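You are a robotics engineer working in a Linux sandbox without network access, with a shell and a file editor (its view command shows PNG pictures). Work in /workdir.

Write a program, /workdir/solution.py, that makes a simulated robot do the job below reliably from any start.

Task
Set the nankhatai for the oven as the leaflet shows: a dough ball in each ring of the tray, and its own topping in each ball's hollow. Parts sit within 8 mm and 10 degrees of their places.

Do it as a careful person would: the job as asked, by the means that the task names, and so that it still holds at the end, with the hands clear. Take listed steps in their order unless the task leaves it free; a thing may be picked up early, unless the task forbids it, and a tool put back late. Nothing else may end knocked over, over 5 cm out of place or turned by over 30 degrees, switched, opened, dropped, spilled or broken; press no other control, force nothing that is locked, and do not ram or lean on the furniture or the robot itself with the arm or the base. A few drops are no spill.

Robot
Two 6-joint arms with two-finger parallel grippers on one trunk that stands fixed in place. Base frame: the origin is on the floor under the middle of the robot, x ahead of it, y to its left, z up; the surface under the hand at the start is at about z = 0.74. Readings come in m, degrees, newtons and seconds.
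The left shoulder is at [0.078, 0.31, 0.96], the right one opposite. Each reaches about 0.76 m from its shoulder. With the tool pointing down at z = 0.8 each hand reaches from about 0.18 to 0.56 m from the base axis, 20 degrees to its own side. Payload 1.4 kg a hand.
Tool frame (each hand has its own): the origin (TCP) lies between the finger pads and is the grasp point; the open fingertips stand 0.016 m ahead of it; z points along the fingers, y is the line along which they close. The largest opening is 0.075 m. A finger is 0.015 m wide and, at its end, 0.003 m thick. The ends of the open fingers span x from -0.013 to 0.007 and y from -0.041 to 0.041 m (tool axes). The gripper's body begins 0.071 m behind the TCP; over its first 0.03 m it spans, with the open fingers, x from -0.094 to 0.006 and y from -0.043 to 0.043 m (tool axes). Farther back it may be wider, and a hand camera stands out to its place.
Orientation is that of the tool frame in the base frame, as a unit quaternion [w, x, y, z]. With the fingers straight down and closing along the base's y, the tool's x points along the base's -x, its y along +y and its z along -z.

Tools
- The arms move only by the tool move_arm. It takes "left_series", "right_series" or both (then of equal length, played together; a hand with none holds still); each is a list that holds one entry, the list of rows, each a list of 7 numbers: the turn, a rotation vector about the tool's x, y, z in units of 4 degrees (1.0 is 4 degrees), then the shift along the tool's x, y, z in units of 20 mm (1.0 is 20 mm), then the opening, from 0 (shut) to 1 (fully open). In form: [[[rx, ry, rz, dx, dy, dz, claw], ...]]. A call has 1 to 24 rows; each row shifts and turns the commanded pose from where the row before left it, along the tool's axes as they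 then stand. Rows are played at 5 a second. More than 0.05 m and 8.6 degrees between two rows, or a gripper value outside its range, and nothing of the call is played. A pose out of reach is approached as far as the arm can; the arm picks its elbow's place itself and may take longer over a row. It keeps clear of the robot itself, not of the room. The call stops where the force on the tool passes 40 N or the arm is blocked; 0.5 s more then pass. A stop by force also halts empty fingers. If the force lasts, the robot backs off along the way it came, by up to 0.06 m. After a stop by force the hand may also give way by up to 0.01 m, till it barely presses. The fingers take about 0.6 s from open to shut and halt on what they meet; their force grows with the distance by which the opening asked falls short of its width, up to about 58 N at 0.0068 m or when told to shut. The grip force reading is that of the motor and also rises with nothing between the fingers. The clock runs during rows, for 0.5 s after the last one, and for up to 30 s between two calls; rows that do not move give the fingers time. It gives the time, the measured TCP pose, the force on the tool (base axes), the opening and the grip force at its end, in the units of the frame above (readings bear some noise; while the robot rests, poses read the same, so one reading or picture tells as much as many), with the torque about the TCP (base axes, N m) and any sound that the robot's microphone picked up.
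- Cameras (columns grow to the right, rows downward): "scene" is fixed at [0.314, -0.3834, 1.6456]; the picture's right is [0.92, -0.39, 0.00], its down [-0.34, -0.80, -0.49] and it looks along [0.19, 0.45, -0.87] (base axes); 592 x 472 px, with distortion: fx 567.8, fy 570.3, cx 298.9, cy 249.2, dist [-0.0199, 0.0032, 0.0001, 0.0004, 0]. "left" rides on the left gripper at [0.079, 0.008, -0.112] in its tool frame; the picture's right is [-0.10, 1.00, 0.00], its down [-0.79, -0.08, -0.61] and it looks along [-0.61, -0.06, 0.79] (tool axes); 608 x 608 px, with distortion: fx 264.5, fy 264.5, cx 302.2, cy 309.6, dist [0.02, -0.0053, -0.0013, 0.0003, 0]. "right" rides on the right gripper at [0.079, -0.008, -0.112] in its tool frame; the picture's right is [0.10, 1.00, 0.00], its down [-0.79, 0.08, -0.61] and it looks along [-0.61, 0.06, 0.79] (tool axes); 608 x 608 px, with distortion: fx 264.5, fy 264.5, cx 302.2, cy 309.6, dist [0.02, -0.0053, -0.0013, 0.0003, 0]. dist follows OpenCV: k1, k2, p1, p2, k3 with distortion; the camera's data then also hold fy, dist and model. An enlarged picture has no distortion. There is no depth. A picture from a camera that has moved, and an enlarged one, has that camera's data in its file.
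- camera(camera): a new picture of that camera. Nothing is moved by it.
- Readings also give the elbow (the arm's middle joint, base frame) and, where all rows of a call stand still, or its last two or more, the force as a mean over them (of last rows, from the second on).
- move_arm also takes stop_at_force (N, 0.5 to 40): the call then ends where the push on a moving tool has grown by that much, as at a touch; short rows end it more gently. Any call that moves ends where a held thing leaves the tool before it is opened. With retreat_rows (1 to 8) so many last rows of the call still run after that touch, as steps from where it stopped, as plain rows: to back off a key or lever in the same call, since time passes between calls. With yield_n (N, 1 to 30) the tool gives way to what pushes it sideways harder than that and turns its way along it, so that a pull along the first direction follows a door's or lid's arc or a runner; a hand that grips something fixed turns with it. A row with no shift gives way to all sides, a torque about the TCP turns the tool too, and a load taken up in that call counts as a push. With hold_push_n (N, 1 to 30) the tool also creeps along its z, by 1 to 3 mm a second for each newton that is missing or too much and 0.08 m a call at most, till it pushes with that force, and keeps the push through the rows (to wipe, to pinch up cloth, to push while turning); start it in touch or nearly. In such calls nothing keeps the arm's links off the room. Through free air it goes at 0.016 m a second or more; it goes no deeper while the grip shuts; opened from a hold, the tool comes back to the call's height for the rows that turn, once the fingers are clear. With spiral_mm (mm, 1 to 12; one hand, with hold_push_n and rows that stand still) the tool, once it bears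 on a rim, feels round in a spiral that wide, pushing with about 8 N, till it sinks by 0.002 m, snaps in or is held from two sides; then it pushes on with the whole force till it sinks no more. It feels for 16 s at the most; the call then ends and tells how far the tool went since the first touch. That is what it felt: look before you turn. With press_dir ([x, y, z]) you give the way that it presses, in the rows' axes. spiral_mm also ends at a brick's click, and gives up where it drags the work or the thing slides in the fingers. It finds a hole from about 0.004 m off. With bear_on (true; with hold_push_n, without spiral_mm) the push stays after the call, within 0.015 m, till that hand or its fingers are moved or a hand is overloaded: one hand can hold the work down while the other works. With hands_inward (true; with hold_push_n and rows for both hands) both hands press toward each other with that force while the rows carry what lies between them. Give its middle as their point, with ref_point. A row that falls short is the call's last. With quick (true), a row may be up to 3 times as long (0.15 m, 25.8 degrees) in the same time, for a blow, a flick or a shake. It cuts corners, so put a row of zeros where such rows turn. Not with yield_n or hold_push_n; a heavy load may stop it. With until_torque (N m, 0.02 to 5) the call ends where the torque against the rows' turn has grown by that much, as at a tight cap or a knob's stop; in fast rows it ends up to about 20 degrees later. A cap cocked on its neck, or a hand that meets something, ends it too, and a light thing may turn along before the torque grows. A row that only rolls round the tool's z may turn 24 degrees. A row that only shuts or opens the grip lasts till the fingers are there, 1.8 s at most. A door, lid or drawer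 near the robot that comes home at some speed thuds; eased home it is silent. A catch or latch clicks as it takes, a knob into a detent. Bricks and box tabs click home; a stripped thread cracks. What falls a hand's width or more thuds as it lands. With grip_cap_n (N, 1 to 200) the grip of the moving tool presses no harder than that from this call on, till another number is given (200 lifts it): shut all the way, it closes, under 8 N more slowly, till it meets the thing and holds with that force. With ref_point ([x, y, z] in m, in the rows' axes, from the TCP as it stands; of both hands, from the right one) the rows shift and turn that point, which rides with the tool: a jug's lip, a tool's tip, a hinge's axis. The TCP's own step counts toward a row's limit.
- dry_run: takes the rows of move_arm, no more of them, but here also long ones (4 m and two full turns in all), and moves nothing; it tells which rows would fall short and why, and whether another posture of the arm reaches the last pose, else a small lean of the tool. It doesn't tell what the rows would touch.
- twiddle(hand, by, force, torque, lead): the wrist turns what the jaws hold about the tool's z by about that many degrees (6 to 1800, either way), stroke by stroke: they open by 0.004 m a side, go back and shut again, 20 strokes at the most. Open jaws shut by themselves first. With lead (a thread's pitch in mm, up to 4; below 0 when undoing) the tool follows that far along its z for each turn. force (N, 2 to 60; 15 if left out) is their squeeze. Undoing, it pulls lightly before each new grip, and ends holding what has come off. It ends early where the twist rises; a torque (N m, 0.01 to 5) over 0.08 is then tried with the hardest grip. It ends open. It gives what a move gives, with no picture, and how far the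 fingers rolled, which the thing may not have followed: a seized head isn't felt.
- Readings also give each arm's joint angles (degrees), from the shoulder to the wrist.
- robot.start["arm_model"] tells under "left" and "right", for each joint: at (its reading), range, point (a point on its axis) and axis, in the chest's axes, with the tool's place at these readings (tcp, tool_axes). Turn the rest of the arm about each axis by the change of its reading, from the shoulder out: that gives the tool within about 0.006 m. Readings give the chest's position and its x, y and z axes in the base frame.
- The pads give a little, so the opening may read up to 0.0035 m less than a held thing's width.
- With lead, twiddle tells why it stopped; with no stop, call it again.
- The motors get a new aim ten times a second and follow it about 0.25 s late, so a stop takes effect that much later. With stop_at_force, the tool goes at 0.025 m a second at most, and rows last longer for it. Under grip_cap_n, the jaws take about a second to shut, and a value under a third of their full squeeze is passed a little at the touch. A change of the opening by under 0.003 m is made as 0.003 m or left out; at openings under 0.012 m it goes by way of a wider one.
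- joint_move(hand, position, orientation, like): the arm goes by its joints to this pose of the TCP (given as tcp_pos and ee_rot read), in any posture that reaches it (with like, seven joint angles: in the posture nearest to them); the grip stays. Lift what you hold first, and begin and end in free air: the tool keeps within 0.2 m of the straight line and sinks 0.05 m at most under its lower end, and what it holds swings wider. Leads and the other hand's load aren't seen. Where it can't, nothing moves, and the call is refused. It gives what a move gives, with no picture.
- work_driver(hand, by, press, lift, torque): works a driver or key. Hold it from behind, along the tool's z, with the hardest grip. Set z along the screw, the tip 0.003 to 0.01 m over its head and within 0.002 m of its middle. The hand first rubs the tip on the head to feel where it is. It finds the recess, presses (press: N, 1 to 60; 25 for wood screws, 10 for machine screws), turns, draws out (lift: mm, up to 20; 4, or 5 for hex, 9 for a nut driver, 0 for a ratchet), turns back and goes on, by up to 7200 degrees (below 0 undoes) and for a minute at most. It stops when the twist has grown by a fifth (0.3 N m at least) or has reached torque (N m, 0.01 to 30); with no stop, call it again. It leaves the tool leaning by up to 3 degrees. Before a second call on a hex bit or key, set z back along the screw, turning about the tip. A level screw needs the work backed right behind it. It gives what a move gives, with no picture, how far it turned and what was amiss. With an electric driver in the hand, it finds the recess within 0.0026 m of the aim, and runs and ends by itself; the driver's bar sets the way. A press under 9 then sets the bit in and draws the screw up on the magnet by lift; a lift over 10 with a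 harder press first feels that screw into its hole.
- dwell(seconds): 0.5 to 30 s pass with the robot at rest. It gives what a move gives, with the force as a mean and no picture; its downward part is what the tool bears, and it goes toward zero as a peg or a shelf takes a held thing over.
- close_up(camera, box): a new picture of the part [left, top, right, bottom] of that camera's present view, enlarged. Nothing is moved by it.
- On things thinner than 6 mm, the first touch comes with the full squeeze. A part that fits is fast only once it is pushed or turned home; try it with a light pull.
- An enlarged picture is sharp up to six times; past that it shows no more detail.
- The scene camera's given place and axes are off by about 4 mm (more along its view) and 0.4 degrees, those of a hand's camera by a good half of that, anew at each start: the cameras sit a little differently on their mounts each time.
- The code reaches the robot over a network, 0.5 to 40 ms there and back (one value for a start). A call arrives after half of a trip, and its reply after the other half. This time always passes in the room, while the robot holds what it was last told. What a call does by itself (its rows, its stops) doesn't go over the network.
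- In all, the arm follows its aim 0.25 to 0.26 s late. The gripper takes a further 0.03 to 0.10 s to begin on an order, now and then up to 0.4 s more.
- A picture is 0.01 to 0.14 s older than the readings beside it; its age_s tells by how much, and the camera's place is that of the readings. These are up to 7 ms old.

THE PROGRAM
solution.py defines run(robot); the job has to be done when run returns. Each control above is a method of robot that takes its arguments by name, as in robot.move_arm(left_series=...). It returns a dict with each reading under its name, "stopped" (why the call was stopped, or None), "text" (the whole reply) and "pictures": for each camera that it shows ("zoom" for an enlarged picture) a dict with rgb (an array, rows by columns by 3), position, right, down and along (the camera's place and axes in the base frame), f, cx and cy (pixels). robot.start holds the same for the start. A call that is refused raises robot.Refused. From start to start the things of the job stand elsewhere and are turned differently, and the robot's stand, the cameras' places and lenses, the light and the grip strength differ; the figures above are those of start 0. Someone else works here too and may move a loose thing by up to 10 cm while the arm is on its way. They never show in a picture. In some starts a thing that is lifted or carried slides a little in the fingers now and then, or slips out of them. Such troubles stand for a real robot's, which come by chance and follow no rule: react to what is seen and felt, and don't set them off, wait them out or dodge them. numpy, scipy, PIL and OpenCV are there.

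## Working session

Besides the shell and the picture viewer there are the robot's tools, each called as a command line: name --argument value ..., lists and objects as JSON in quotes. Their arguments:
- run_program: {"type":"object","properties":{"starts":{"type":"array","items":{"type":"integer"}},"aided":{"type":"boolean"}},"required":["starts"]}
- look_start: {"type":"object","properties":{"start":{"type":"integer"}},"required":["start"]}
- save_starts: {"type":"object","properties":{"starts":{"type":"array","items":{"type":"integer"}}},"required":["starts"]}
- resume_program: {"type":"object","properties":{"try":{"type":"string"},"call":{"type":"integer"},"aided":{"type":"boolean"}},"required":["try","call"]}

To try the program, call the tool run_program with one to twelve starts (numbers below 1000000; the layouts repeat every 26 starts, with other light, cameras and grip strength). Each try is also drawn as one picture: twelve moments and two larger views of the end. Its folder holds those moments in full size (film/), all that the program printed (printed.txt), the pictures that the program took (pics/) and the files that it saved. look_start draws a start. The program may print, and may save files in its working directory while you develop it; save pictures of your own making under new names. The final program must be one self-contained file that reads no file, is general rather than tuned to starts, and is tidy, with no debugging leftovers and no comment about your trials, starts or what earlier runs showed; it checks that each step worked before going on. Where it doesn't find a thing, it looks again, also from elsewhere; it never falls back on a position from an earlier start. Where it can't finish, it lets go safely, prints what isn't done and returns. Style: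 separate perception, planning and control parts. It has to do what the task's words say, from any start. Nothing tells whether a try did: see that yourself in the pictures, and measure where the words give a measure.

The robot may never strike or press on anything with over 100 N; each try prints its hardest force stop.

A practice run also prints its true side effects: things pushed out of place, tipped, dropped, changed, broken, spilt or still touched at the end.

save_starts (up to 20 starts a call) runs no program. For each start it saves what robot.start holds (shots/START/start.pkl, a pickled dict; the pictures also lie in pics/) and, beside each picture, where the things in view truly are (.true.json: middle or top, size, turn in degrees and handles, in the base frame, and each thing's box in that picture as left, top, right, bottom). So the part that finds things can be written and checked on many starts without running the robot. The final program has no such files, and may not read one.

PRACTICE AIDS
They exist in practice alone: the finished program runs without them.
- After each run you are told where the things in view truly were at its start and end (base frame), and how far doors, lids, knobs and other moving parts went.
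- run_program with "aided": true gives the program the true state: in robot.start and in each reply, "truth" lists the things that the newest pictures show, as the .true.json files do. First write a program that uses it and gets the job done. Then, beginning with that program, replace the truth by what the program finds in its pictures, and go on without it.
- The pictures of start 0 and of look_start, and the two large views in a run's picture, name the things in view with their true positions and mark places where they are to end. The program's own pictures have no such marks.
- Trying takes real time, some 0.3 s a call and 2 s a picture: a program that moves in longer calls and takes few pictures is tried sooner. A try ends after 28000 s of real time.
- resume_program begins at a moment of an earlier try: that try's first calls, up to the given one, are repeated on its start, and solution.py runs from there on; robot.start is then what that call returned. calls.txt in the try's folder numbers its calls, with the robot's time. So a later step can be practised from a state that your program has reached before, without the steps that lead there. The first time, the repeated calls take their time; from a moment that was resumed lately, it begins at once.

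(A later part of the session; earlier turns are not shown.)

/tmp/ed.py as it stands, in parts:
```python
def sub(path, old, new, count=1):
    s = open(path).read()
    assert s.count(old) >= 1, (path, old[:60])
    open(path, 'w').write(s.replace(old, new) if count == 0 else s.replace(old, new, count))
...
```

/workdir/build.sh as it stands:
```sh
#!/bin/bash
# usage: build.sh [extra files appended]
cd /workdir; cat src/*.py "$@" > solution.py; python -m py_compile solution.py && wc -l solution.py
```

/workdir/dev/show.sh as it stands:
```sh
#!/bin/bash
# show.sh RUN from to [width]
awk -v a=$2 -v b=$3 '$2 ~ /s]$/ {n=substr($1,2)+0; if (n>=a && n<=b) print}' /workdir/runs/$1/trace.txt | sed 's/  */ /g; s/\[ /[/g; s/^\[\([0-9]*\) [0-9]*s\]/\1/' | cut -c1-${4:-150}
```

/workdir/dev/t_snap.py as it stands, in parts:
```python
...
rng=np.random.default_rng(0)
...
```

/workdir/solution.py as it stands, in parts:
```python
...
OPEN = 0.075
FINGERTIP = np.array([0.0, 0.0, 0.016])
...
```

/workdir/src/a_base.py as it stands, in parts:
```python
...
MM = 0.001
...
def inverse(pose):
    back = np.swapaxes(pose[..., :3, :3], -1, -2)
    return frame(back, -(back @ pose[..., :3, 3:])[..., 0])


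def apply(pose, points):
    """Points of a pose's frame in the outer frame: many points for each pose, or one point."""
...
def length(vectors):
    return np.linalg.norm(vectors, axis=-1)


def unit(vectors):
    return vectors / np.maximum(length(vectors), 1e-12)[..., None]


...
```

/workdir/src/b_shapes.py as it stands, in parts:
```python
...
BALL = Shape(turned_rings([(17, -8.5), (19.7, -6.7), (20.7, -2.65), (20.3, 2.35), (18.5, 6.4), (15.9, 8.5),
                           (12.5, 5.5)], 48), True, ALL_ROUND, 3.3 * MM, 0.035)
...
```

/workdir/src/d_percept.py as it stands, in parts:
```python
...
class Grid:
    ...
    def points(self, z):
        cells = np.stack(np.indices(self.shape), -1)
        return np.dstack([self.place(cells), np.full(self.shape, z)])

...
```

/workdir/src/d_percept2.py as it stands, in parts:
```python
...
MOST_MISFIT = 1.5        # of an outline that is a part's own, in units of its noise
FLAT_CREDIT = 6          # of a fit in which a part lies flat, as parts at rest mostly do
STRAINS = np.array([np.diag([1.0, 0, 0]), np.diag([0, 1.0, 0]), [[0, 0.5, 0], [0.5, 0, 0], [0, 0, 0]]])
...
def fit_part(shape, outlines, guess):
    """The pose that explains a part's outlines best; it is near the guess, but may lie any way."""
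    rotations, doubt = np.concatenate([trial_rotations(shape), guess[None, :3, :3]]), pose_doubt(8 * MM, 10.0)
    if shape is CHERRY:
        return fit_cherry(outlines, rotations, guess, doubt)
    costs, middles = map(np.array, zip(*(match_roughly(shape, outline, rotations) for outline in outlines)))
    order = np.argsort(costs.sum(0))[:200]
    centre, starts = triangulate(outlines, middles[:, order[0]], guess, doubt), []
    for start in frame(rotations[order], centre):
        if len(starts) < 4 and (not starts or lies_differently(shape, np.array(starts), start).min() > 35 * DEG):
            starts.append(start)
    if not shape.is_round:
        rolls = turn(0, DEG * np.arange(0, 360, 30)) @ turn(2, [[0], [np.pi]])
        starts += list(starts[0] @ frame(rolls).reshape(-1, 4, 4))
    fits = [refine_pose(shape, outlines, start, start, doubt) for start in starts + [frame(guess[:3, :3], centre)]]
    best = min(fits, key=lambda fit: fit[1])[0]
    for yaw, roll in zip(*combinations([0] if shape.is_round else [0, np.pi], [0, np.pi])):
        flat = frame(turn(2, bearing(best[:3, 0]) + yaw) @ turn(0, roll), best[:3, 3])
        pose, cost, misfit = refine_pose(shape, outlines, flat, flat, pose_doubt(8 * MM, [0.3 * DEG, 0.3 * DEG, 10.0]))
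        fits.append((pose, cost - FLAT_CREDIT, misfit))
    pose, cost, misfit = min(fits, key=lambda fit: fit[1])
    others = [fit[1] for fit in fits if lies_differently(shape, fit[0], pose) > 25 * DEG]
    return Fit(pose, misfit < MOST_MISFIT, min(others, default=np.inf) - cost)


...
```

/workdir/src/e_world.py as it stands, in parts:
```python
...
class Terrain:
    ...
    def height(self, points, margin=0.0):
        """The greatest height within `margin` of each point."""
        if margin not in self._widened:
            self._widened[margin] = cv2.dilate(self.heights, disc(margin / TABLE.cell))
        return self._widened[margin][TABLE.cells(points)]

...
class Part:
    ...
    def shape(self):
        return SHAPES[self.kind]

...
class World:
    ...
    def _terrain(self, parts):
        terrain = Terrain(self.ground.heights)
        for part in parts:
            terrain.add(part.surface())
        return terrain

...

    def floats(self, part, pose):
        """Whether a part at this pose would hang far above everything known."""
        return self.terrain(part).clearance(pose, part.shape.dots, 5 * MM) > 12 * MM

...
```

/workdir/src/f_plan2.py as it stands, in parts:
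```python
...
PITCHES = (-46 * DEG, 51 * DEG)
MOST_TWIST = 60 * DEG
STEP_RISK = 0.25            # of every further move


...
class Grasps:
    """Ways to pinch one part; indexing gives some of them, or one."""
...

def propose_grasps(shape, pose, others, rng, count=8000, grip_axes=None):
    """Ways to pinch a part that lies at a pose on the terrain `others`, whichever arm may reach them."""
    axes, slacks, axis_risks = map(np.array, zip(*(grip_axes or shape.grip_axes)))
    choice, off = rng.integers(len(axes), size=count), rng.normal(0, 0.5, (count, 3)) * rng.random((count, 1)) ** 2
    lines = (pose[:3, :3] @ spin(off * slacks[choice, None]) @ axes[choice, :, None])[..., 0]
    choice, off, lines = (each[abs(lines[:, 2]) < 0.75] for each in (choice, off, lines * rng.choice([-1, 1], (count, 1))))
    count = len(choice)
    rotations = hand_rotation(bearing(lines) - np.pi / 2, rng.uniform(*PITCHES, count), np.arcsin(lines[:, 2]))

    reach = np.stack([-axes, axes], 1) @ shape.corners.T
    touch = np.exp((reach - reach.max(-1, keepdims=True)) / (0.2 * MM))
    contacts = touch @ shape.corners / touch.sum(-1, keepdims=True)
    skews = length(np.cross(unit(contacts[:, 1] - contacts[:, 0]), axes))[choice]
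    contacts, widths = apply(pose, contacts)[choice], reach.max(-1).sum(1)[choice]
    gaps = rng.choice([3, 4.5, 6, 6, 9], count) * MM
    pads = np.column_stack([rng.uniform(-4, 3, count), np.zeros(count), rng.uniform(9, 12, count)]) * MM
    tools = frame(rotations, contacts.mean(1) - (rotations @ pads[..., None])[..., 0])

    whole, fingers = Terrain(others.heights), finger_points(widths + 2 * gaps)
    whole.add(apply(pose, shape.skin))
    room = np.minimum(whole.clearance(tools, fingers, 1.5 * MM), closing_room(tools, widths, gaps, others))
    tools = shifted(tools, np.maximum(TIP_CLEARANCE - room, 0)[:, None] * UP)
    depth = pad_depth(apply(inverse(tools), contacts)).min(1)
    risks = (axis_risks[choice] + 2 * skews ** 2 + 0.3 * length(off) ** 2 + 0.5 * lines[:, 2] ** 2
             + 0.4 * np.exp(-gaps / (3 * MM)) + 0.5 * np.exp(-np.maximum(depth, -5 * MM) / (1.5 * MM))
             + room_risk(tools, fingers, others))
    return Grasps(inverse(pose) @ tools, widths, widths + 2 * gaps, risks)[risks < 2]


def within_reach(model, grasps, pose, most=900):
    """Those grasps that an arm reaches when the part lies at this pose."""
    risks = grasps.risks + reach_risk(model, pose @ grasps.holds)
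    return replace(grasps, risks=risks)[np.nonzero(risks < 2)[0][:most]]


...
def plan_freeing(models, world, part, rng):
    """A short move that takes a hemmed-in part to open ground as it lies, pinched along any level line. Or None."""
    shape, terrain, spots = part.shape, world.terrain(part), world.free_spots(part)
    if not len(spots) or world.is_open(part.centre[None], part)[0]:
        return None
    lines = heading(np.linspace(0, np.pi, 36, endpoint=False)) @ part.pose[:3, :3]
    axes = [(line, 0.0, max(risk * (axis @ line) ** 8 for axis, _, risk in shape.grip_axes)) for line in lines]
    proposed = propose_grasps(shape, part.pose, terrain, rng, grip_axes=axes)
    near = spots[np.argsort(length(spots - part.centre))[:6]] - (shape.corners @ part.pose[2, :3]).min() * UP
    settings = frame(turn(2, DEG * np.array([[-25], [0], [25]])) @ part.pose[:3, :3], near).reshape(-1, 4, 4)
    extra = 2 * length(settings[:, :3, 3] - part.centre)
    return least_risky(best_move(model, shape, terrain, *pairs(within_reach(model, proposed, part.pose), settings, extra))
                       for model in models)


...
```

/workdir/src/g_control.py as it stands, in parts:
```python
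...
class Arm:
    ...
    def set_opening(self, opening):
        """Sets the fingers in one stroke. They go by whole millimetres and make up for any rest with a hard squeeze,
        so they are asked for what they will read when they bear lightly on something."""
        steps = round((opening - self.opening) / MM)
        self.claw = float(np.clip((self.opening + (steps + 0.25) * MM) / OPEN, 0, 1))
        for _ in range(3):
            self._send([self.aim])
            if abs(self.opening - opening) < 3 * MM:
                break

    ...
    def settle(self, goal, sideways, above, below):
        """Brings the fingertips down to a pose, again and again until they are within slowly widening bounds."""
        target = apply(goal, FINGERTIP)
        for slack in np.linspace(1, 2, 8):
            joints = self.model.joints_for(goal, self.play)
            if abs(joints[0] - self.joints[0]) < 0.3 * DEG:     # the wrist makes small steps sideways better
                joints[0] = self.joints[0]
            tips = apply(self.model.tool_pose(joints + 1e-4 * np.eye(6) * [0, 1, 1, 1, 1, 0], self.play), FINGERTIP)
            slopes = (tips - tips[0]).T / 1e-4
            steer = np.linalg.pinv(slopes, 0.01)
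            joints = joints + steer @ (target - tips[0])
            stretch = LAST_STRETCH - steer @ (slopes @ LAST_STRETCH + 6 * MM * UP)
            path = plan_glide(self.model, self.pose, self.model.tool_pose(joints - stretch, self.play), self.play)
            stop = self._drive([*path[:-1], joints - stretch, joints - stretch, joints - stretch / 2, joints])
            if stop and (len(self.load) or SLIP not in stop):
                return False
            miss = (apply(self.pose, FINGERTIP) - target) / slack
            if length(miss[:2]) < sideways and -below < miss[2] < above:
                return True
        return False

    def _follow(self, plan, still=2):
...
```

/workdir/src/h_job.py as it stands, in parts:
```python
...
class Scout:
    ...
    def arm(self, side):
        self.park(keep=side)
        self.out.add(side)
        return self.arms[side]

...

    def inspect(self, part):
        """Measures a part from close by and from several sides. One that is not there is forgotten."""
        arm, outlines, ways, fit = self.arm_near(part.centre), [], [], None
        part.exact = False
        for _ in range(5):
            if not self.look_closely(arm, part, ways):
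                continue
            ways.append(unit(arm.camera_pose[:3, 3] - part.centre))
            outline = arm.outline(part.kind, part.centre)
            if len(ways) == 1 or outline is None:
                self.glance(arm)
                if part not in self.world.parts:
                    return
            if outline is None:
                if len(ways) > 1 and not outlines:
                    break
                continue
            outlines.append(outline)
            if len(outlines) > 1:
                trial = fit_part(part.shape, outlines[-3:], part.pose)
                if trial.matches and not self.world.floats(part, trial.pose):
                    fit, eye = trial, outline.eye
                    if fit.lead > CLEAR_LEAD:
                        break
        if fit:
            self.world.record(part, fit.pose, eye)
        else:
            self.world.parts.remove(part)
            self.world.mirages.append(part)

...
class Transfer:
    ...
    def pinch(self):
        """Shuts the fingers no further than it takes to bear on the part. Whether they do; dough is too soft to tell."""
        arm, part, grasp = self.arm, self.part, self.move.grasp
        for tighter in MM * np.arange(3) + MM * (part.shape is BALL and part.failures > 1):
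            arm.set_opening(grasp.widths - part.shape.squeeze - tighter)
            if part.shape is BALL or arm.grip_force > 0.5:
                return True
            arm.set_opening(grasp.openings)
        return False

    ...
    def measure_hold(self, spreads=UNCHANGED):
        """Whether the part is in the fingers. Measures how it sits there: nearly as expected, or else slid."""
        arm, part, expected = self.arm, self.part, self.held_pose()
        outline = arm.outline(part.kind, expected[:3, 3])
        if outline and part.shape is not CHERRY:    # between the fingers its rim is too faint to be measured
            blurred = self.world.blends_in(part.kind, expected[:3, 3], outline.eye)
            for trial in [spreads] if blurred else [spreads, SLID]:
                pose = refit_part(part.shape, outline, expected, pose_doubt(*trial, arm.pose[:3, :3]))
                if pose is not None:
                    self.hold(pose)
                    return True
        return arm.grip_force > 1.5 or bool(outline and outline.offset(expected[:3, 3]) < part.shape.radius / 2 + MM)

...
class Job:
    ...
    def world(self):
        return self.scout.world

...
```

```bash
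cd /workdir && python - <<'E'
exec(open('/tmp/ed.py').read())
p='src/d_percept2.py'
sub(p,'''    pose, cost, misfit = min(fits, key=lambda fit: fit[1])
    others =''','''    fits = [(pose, cost - UPRIGHT_CREDIT * pose[2, 2], misfit) for pose, cost, misfit in fits]
    pose, cost, misfit = min(fits, key=lambda fit: fit[1])
    others =''')
sub(p,'FLAT_CREDIT = 6          # of a fit in which a part lies flat, as parts at rest mostly do','FLAT_CREDIT, UPRIGHT_CREDIT = 6, 2      # of fits in which a part lies as most parts at rest do')
p='src/e_world.py'
sub(p,'''    def floats(self''','''    def trim(self, outline, part):
        """A part's outline without what is hidden or merges with the shadow under it; None if little is left."""
        terrain, centre = self._terrain(other for other in self.parts if other.exact and other is not part), outline.plane[:3, 3]
        beside = apply(outline.plane, np.pad(outline.points + 1.5 * MM * outline.normals, ((0, 0), (0, 1))))
        rays = beside[:, None] + unit(outline.eye - beside)[:, None] * MM * np.arange(0, 40, 2)[:, None]
        foot = centre[2] - part.shape.height / 2
        keep = (terrain.height(rays) < np.maximum(rays[..., 2], foot + 3 * MM)).all(1)
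        if foot < terrain.height(centre) + 6 * MM:
            keep &= outline.normals @ outline.plane[2, :2] > -0.55
        return replace(outline, points=outline.points[keep], normals=outline.normals[keep]) if keep.sum() > 25 else None

    def floats(self''')
p='src/h_job.py'
sub(p,'''    def inspect(self, part):''','''    def outline(self, arm, part, centre):
        """What can be trusted of the outline of a part that is expected at this place, or None."""
        outline = arm.outline(part.kind, centre)
        return outline and self.world.trim(outline, part)

    def inspect(self, part):''')
sub(p,"            outline = arm.outline(part.kind, part.centre)\n            if len(ways)","            outline = self.outline(arm, part, part.centre)\n            if len(ways)")
sub(p,"        outline = arm.outline(part.kind, part.centre)\n        pose =","        outline = self.outline(arm, part, part.centre)\n        pose =")
sub(p,"outline = arm.outline(part.kind, expected[:3, 3])","outline = self.scout.outline(arm, part, expected[:3, 3])")
sub(p,'''        for tighter in MM * np.arange(3) + MM * (part.shape is BALL and part.failures > 1):
            arm.set_opening(grasp.widths - part.shape.squeeze - tighter)
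''','''        squeeze = part.shape.squeeze * (1 - 0.4 * grasp.holds[2, 1] ** 2)       # flat faces give less
        for tighter in MM * np.arange(3) + MM * (part.shape is BALL and part.failures > 1):
            arm.set_opening(grasp.widths - squeeze - tighter)
''')
p='src/g_control.py'
sub(p,'''        steps = round((opening - self.opening) / MM)
        self.claw = float(np.clip((self.opening + (steps + 0.25) * MM) / OPEN, 0, 1))
        for _ in range(3):
''','''        for _ in range(3):
            steps = round((opening - self.opening) / MM)
            self.claw = float(np.clip((self.opening + (steps + 0.25) * MM) / OPEN, 0, 1))
''')
sub(p,'''        target = apply(goal, FINGERTIP)
        for slack''','''        target, droop, high = apply(goal, FINGERTIP), self.droop, np.inf
        for slack''')
sub(p,'''                return False
            miss = (apply(self.pose, FINGERTIP) - target) / slack
            if length(miss[:2]) < sideways and -below < miss[2] < above:
                return True
        return False
''','''                break
            miss = apply(self.pose, FINGERTIP) - target
            if length(miss[:2]) < slack * sideways and -below < miss[2] / slack < above:
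                return True
            if miss[2] > 3 * MM and miss[2] > 0.8 * high > 2 * MM:      # the fingers have come down on something
                break
            high = miss[2]
        self.droop = droop
        return False
''')
p='src/f_plan2.py'
sub(p,"def propose_grasps(shape, pose, others, rng, count=8000, grip_axes=None):","def propose_grasps(shape, pose, others, rng, count=8000, grip_axes=None, pad=PAD_MIDDLE):")
sub(p,"    pads = np.column_stack([rng.uniform(-4, 3, count), np.zeros(count), rng.uniform(9, 12, count)]) * MM\n","    pads = rng.uniform(*pad, (count, 3))\n")
sub(p,"MOST_TWIST =","# Between which points of the tool's frame a part's middle may lie: as a rule, and where room is short.\nPAD_MIDDLE, PAD_WHOLE = MM * np.array([[[-4, 0, 9], [3, 0, 12]], [[-8, 0, 8], [6.5, 0, 14]]])\nMOST_TWIST =")
sub(p,"proposed = propose_grasps(shape, part.pose, terrain, rng, grip_axes=axes)","proposed = propose_grasps(shape, part.pose, terrain, rng, 30000, axes, PAD_WHOLE)")
sub(p,"    return Grasps(inverse(pose) @ tools, widths, widths + 2 * gaps, risks)[risks < 2]","    return Grasps(inverse(pose) @ tools, widths, widths + 2 * gaps, risks)[risks < MOST_RISK]")
sub(p,"np.nonzero(risks < 2)[0][:most]","np.nonzero(risks < MOST_RISK)[0][:most]")
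sub(p,"STEP_RISK = 0.25            # of every further move","STEP_RISK = 0.25            # of every further move\nMOST_RISK = 2.0             # of a grasp")
E
cd dev && python t_snap.py 026_start13:632-680 026_start19:772-860 2>&1 | cut -c1-200
```

```text
026_start13 632 pistachio [ 462.1   68.3  745.5] t126 yaw22 edge -26.8
  move None 1.2s
  free ('left', 'w19.0 gap4.5', 'y-90 p-4 r-0', 'r1.12', None, '[ 360.0   30.0  745.5] t126 yaw22', 'risk 1.36') 4.3s
026_start13 637 pistachio [ 462.3   67.9  745.9] t124 yaw21 edge -26.4
  move None 1.1s
  free ('left', 'w19.0 gap9.0', 'y-90 p-7 r0', 'r1.18', None, '[ 360.0   30.0  745.5] t124 yaw21', 'risk 1.43') 4.6s
026_start13 668 pistachio [ 462.3   68.3  745.5] t125 yaw22 edge -26.8
  move None 1.1s
  free ('left', 'w18.9 gap3.0', 'y-90 p-5 r0', 'r1.21', None, '[ 360.0   30.0  745.5] t125 yaw22', 'risk 1.45') 4.0s
026_start13 673 pistachio [ 462.1   67.8  745.9] t124 yaw21 edge -26.3
  move None 0.9s
  free ('left', 'w18.7 gap9.0', 'y-95 p-3 r0', 'r1.12', None, '[ 360.0   30.0  745.5] t124 yaw21', 'risk 1.36') 4.2s
026_start13 678 pistachio [ 462.2   68.4  745.8] t126 yaw21 edge -26.9
  move ('right', 'w10.0 gap9.0', 'y20 p41 r36', 'r1.99', None, '[ 330.0 -180.0  749.5] t70 yaw49', 'risk 5.32') 1.2s
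  free ('left', 'w19.1 gap4.5', 'y-90 p1 r-0', 'r1.16', None, '[ 360.0   30.0  745.5] t126 yaw46', 'risk 1.39') 4.1s
026_start19 772 pistachio [611.3 -90.4 749.3] t36 yaw-54 edge -6.8
  move ('right', 'w20.2 gap6.0', 'y37 p38 r-26', 'r1.76', np.int64(8), '[476.4  -2.3 763.0] t3 yaw-90', 'risk 1.95') 1.8s
  free ('right', 'w17.9 gap6.0', 'y50 p35 r-0', 'r0.62', None, '[ 540.0 -150.0  755.5] t36 yaw-79', 'risk 0.88') 4.7s
026_start19 781 pistachio [611.2 -90.0 749.2] t35 yaw-54 edge -7.1
  move ('right', 'w20.2 gap6.0', 'y36 p27 r-23', 'r1.87', np.int64(8), '[476.4  -2.3 763.0] t2 yaw-90', 'risk 2.08') 1.5s
  free ('right', 'w17.3 gap9.0', 'y60 p37 r-0', 'r0.60', None, '[ 540.0 -150.0  755.5] t35 yaw-79', 'risk 0.89') 4.8s
026_start19 840 pistachio [610.5 -89.6 745.5] t1 yaw-64 edge -7.4
  move None 1.2s
  free ('right', 'w16.4 gap6.0', 'y70 p38 r-0', 'r1.16', None, '[ 540.0 -150.0  753.0] t1 yaw-89', 'risk 1.43') 4.7s
026_start19 858 pistachio [612.3 -85.6 745.0] t0 yaw-84 edge -11.7
  move ('right', 'w11.6 gap6.0', 'y96 p28 r-22', 'r1.46', np.int64(8), '[476.4  -2.3 763.0] t0 yaw-90', 'risk 1.55') 1.2s
  free ('right', 'w15.8 gap6.0', 'y55 p38 r0', 'r1.25', None, '[ 540.0 -150.0  753.0] t0 yaw-109', 'risk 1.52') 5.6s
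```

```bash
cd /workdir && sed -i 's/rng, 30000, axes/rng, 20000, axes/' src/f_plan2.py && for s in 14 1; do echo == $s; grep -nE "TRAY|tray|survey" runs/026_start$s/trace.txt | sed 's/  */ /g' | cut -c1-330; done; dev/show.sh 026_start14 225 330 150 | grep -vE "opening|hold "
```

```text
== 14
1:[3 5s] tray [ 539.3 127.5 744.0] t0 yaw-90
4:[50 113s] tray [ 539.3 127.5 744.0] t0 yaw-90
5:[76 163s] survey False [[192.0, 192.0], [210.0, 240.0]] rose(492,407)0.93 rose(492,525)0.93 rose(426,355)0.92 card(631,448)0.92 card(422,533)0.92 card(553,416)0.92 coco(429,419)0.92 coco(593,515)0.92 coco(486,309)0.90 almo(604,-125)0.99 almo(432,-89)0.98 pist(600,-64)0.97 almo(413,-262)0.96 pist(499,-43)0.95 pist(560,-165)0.92
164:[462 908s] survey False [[193.0, 191.0], [229.0, 230.0]] almo(604,-125)0.99 almo(432,-89)0.98 pist(600,-64)0.97 pist(499,-43)0.95 pist(560,-165)0.92 cher(637,-200)0.85 cher(458,-150)0.80 cher(439,-209)0.79 card(607,214)0.92 card(607,128)0.92 card(607,43)0.92 rose(540,213)0.92 rose(539,128)0.93 rose(538,44)0.93 coco(472,213)0
202:[535 1087s] TRAY MOVED [-28.5 -72.8] 3.897146501967085
207:[539 1099s] tray [ 510.9 53.5 744.0] t0 yaw-86
208:[539 1099s] TRAY MOVED [-28.4 -74.0] 3.9478399164475957
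226:[569 1150s] survey False [[193.0, 192.0], [229.0, 229.0]] card(572,143)0.93 card(579,58)0.92 card(583,-25)0.92 rose(512,54)0.92 rose(516,-30)0.92 rose(506,140)0.91 coco(442,49)0.87 coco(437,134)0.85 coco(436,-45)0.71 almo(436,-144)0.99 pist(590,-93)0.98 almo(360,-284)0.97 almo(602,-155)0.96 pist(563,-200)0.92 pist(484,-93)0.
357:[725 1483s] survey False [[192.0, 192.0], [228.0, 229.0]] cher(638,-200)0.85 cher(398,-228)0.82 card(572,141)0.93 card(578,57)0.92 card(584,-25)0.92 rose(505,138)0.91 coco(441,48)0.87 coco(437,134)0.85 coco(448,-38)0.71 almo(360,-285)0.97 rose(495,-92)0.92 rose(511,12)0.91 card(584,-48)0.91 almo(438,-165)0.97 pist(590,-119)0
364:[742 1534s] TRAY MOVED [ 1.1 -23.2] -0.45312335576958684
373:[753 1554s] tray [ 512.2 30.1 744.0] t0 yaw-86
374:[753 1554s] TRAY MOVED [ 1.3 -23.4] -0.23276076570523999
400:[784 1614s] survey False [[192.0, 192.0], [229.0, 229.0]] card(574,119)0.93 card(585,-49)0.92 card(579,35)0.92 rose(500,-94)0.92 rose(510,12)0.91 rose(507,115)0.90 coco(449,-61)0.87 coco(441,24)0.84 coco(438,110)0.84 almo(436,-167)0.98 almo(361,-284)0.97 pist(567,-219)0.94 pist(591,-118)0.92 almo(605,-173)0.88 almo(398,163)0
627:[1102 2271s] survey False [[193.0, 192.0], [229.0, 229.0]] cher(637,-200)0.84 cher(399,-228)0.82 almo(575,-366)0.65 card(573,119)0.93 card(580,34)0.92 card(584,-47)0.92 rose(518,-54)0.92 rose(507,115)0.91 rose(512,30)0.68 coco(449,-60)0.87 coco(442,26)0.84 coco(437,111)0.84 almo(571,121)0.97 almo(438,-169)0.98 pist(590,-130)
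653:[1135 2358s] TRAY MOVED [-18.9 -40.8] 4.442422060098387
654:[1138 2367s] tray [493.3 -12.4 744.0] t0 yaw-82
655:[1138 2367s] TRAY MOVED [-18.9 -42.5] 4.3852557091719895
660:[1164 2414s] survey False [[191.0, 191.0], [228.0, 229.0]] card(560,-2)0.92 card(571,-85)0.92 rose(506,-96)0.92 rose(483,73)0.91 rose(493,-12)0.91 coco(424,-21)0.87 coco(420,-144)0.79 card(546,83)0.69 pist(584,-153)0.97 almo(374,-177)0.97 almo(545,81)0.96 pist(567,-255)0.92 pist(475,-161)0.90 cher(639,-203)0.86 cher(399,-226
690:[1269 2656s] survey False [[192.0, 192.0], [230.0, 229.0]] pist(584,-153)0.97 almo(545,81)0.96 pist(567,-255)0.92 cher(639,-203)0.86 cher(399,-226)0.84 almo(602,-207)0.83 cher(463,-263)0.75 almo(410,68)0.62 card(560,-1)0.92 card(571,-84)0.92 coco(414,63)0.76 card(546,83)0.69 rose(484,72)0.91 rose(494,-11)0.91 rose(505,-95)0.
718:[1345 2828s] survey False [[192.0, 192.0], [221.0, 229.0]] pist(584,-153)0.97 almo(545,81)0.96 pist(567,-255)0.92 cher(639,-203)0.86 cher(399,-226)0.84 almo(602,-207)0.83 cher(463,-263)0.75 almo(410,68)0.62 card(560,-1)0.92 card(571,-84)0.92 card(546,83)0.69 rose(484,72)0.91 rose(494,-11)0.91 rose(505,-95)0.92 coco(424,-22)0
721:[1383 2914s] survey False [[192.0, 193.0], [230.0, 229.0]] pist(584,-153)0.97 almo(545,81)0.96 pist(567,-255)0.92 cher(639,-203)0.86 cher(399,-226)0.84 almo(602,-207)0.83 cher(463,-263)0.75 almo(410,68)0.62 card(560,-1)0.92 card(571,-84)0.92 card(546,83)0.69 rose(484,72)0.91 rose(494,-11)0.91 rose(505,-95)0.92 coco(424,-22)0
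727:[1456 3045s] survey True [[193.0, 192.0], [230.0, 228.0]] pist(584,-153)0.97 almo(545,81)0.96 pist(567,-255)0.92 cher(639,-203)0.86 cher(399,-226)0.84 almo(602,-207)0.83 cher(463,-263)0.75 almo(410,68)0.62 card(560,-1)0.92 card(571,-84)0.92 card(546,83)0.69 rose(484,72)0.91 rose(494,-11)0.91 rose(505,-95)0.92 coco(424,-22)0.
743:[1516 3196s] survey False [[192.0, 192.0], [228.0, 229.0]] pist(584,-153)0.97 almo(545,81)0.96 pist(567,-255)0.92 cher(639,-203)0.86 cher(399,-226)0.84 almo(602,-207)0.83 cher(463,-263)0.75 almo(410,68)0.62 card(560,-1)0.92 card(571,-84)0.92 card(546,83)0.69 rose(484,72)0.91 rose(494,-11)0.91 rose(505,-95)0.92 coco(424,-22)0
764:[1581 3347s] survey False [[192.0, 191.0], [229.0, 229.0]] pist(584,-153)0.97 almo(545,81)0.96 pist(567,-255)0.92 cher(639,-203)0.86 cher(399,-226)0.84 almo(602,-207)0.83 cher(463,-263)0.75 almo(410,68)0.62 card(560,-1)0.92 card(571,-84)0.92 card(546,83)0.69 rose(484,72)0.91 rose(494,-11)0.91 rose(505,-95)0.92 coco(424,-22)0
828:[1782 3762s] survey False [[192.0, 193.0], [229.0, 230.0]] pist(584,-153)0.97 pist(567,-255)0.92 cher(463,-263)0.75 almo(410,68)0.62 card(560,-1)0.92 card(571,-84)0.92 card(546,83)0.69 rose(484,72)0.91 rose(494,-11)0.91 rose(505,-95)0.92 coco(424,-22)0.87 almo(609,-122)0.76 coco(414,64)0.76 coco(421,-143)0.83 almo(558,-2)0.9
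== 1
1:[3 5s] tray [ 533.1 82.5 744.0] t0 yaw-90
4:[47 103s] tray [ 468.1 57.5 744.0] t0 yaw-90
5:[47 103s] TRAY MOVED [-65.1 -25.0] 0.22407958240955614
8:[96 211s] tray [ 468.1 57.5 744.0] t0 yaw-90
9:[121 254s] survey False [[190.0, 192.0], [231.0, 205.0]] rose(543,458)0.93 rose(462,280)0.92 card(540,384)0.92 rose(626,390)0.92 coco(537,310)0.92 card(610,306)0.92 coco(617,454)0.92 card(468,461)0.91 coco(439,398)0.91 almo(464,-121)0.97 pist(508,-137)0.97 pist(631,-283)0.93 pist(469,-300)0.92 almo(425,-163)0.91 almo(630,-132)
180:[531 1019s] survey False [[192.0, 194.0], [229.0, 229.0]] pist(508,-137)0.97 pist(631,-283)0.93 pist(469,-300)0.92 cher(513,-281)0.78 cher(438,-197)0.77 card(536,145)0.91 card(537,58)0.92 card(537,-26)0.92 rose(468,143)0.92 rose(467,57)0.93 rose(469,-30)0.92 coco(400,144)0.91 coco(403,57)0.92 coco(398,-27)0.92 almo(533,145)0
219:[610 1209s] survey False [[193.0, 193.0], [230.0, 229.0]] pist(508,-137)0.97 pist(631,-283)0.93 pist(469,-300)0.92 cher(513,-281)0.78 cher(438,-197)0.77 card(536,145)0.91 card(537,58)0.92 card(537,-26)0.92 rose(468,143)0.92 rose(467,57)0.93 rose(469,-30)0.92 coco(400,144)0.91 coco(403,57)0.92 coco(398,-27)0.92 almo(533,145)0
262:[686 1398s] survey False [[192.0, 192.0], [230.0, 230.0]] pist(508,-137)0.97 pist(631,-283)0.93 pist(469,-300)0.92 cher(513,-281)0.78 cher(438,-197)0.77 card(536,145)0.91 card(537,58)0.92 card(537,-26)0.92 rose(468,143)0.92 rose(467,57)0.93 rose(469,-30)0.92 coco(400,144)0.91 coco(403,57)0.92 coco(398,-27)0.92 almo(533,145)0
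265:[755 1521s] survey True [[192.0, 193.0], [230.0, 229.0]] pist(508,-137)0.97 pist(631,-283)0.93 pist(469,-300)0.92 cher(513,-281)0.78 cher(438,-197)0.77 card(536,145)0.91 card(537,58)0.92 card(537,-26)0.92 rose(468,143)0.92 rose(467,57)0.93 rose(469,-30)0.92 coco(400,144)0.91 coco(403,57)0.92 coco(398,-27)0.92 almo(533,145)0.
501:[1205 2428s] survey False [[193.0, 193.0], [230.0, 229.0]] card(536,145)0.91 card(537,58)0.92 card(537,-26)0.92 rose(468,143)0.92 rose(467,57)0.93 rose(469,-30)0.92 coco(400,144)0.91 coco(403,57)0.92 coco(398,-27)0.92 almo(533,145)0.91 almo(536,-28)0.97 cher(467,57)0.77 cher(470,146)0.76 pist(404,58)0.97 pist(399,142)0.93 al
534:[1293 2587s] survey True [[193.0, 192.0], [229.0, 230.0]] card(536,145)0.91 card(537,58)0.92 card(537,-26)0.92 rose(468,143)0.92 rose(467,57)0.93 rose(469,-30)0.92 coco(400,144)0.91 coco(403,57)0.92 coco(398,-27)0.92 almo(533,145)0.91 almo(536,-28)0.97 cher(467,57)0.77 cher(470,146)0.76 pist(404,58)0.97 pist(399,142)0.93 alm
700:[1497 2996s] survey False [[193.0, 193.0], [230.0, 230.0]] card(536,145)0.91 card(537,58)0.92 card(537,-26)0.92 rose(468,143)0.92 rose(467,57)0.93 coco(400,144)0.91 coco(403,57)0.92 coco(398,-27)0.92 almo(533,145)0.91 almo(536,-28)0.97 cher(467,57)0.77 cher(470,146)0.76 pist(404,58)0.97 pist(399,142)0.93 almo(332,-157)0.88 c
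714:[1531 3073s] survey False [[193.0, 194.0], [230.0, 230.0]] card(536,145)0.91 card(537,58)0.92 card(537,-26)0.92 rose(468,143)0.92 rose(467,57)0.93 coco(400,144)0.91 coco(403,57)0.92 coco(398,-27)0.92 almo(533,145)0.91 almo(536,-28)0.97 cher(467,57)0.77 cher(470,146)0.76 pist(404,58)0.97 pist(399,142)0.93 almo(332,-157)0.88 r
753:[1597 3186s] survey True [[193.0, 193.0], [229.0, 231.0]] card(536,145)0.91 card(537,58)0.92 card(537,-26)0.92 rose(468,143)0.92 rose(467,57)0.93 coco(400,144)0.91 coco(403,57)0.92 coco(398,-27)0.92 almo(533,145)0.91 almo(536,-28)0.97 cher(467,57)0.77 cher(470,146)0.76 pist(404,58)0.97 pist(399,142)0.93 almo(332,-157)0.88 ro
1006:[1891 3824s] survey False [[193.0, 192.0], [230.0, 230.0]] card(536,145)0.91 card(537,58)0.92 card(537,-26)0.92 rose(468,143)0.92 rose(467,57)0.93 coco(400,144)0.91 coco(403,57)0.92 almo(533,145)0.91 almo(536,-28)0.97 cher(467,57)0.77 cher(470,146)0.76 pist(404,58)0.97 pist(399,142)0.93 cher(298,-91)0.84 rose(468,-25)0.90 p
1050:[1972 3974s] survey True [[193.0, 193.0], [230.0, 230.0]] card(536,145)0.91 card(537,58)0.92 card(537,-26)0.92 rose(468,143)0.92 rose(467,57)0.93 coco(400,144)0.91 coco(403,57)0.92 almo(533,145)0.91 almo(536,-28)0.97 cher(467,57)0.77 cher(470,146)0.76 pist(404,58)0.97 pist(399,142)0.93 cher(298,-91)0.84 rose(468,-25)0.90 pi
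234 settle True calls 3 miss [-0.6 0.8 -0.2] rot [-0.1 0.1 -0.0] elbow 59 F [-2.7, 2.6, 1.0]
242 inspect rose [537.9 44.1 752.5] t0 yaw-3 51 | err [-1.2 0.6 0.5] true t0 dyaw 0 PLACE off [-1.2 1.6 0.0] turn 0.0 ring 5
247 inspect cocoa [429.2 423.3 756.5] t0 yaw1 72 | err [-0.6 0.6 0.5] true t0 dyaw 0 
247 PLAN cocoa left w41.4 gap9.0 y99 p-2 r0 r0.04 -> ring 6 [471.4 212.7 752.5] t0 yaw150 y-112 p-2 r0 drop 0.8 risk 0.05 1.2s
250 remeasure cocoa [0.5 -0.7 -0.4] ok | err [-0.1 -0.1 0.1] true t0 dyaw 0
251 settle True calls 1 miss [0.4 0.7 0.5] rot [0.1 0.1 0.1] elbow 97 F [-2.5, -1.8, 0.5]
252 slip stop
262 settle True calls 1 miss [0.6 -0.5 -0.2] rot [-0.2 0.1 -0.1] elbow 91 F [-3.6, 1.0, 0.3]
269 inspect cocoa [472.5 212.5 749.2] t170 yaw-137 17 | err [1.0 -0.1 -2.8] true t0 dyaw 0 PLACE off [1.1 -0.1 -3.3] turn 170.4 ring None
269 PLAN cocoa right w41.4 gap6.0 y96 p50 r-5 r0.89 -> ring None [360.0 -150.0 760.8] t81 yaw-175 y101 p-41 r-4 drop 0.8 risk 3.79 1.8s
273 remeasure cocoa CHANGED BAD | err [1.0 -0.1 -2.8] true t0 dyaw 0
274 TRANSFER FAILED
281 inspect cocoa [471.8 213.2 752.5] t0 yaw-149 19 | err [0.4 0.6 0.5] true t0 dyaw 0 PLACE off [0.4 0.5 0.0] turn 0.0 ring 6
286 inspect cocoa [592.4 514.1 756.5] t0 yaw0 75 | err [-0.6 0.7 0.5] true t0 dyaw 0 
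286 PLAN cocoa left w41.4 gap9.0 y7 p30 r0 r0.14 -> ring 7 [471.2 127.6 752.5] t0 yaw-30 y-23 p30 r0 drop 0.8 risk 0.20 1.9s
288 remeasure cocoa [0.3 -0.5 0.0] ok | err [-0.3 0.3 0.5] true t0 dyaw 0
289 settle True calls 1 miss [0.5 -0.7 0.7] rot [-0.2 0.0 0.0] elbow 60 F [-4.7, -1.2, 0.3]
299 settle True calls 1 miss [-0.9 -0.2 -0.2] rot [-0.3 0.0 -0.2] elbow 109 F [-3.0, 1.5, 0.8]
306 inspect cocoa [469.2 127.2 752.5] t0 yaw-36 27 | err [-1.0 0.6 0.5] true t0 dyaw 0 PLACE off [-2.0 -0.4 0.0] turn 0.0 ring 7
311 inspect cocoa [486.2 309.2 756.5] t0 yaw-0 63 | err [14.6 96.6 4.5] true t0 dyaw 0 
311 PLAN cocoa left w41.4 gap9.0 y98 p-7 r-0 r0.04 -> ring 8 [471.0 42.6 752.5] t0 yaw120 y-142 p-7 r-0 drop 0.8 risk 0.07 1.3s
314 remeasure cocoa [0.5 -0.8 -0.3] ok | err [15.1 95.8 4.2] true t0 dyaw 0
315 settle True calls 1 miss [1.1 0.3 0.9] rot [-0.5 0.0 0.4] elbow 88 F [-2.7, -0.1, 1.8]
316 slip stop
326 settle True calls 1 miss [-0.5 -0.2 0.4] rot [-0.3 0.3 -0.1] elbow 76 F [-2.4, 2.7, 0.9]
```

```bash
cd /workdir && ./build.sh dev/trace.py && cp -r src src_bak_030
```

```text
2317 solution.py
```

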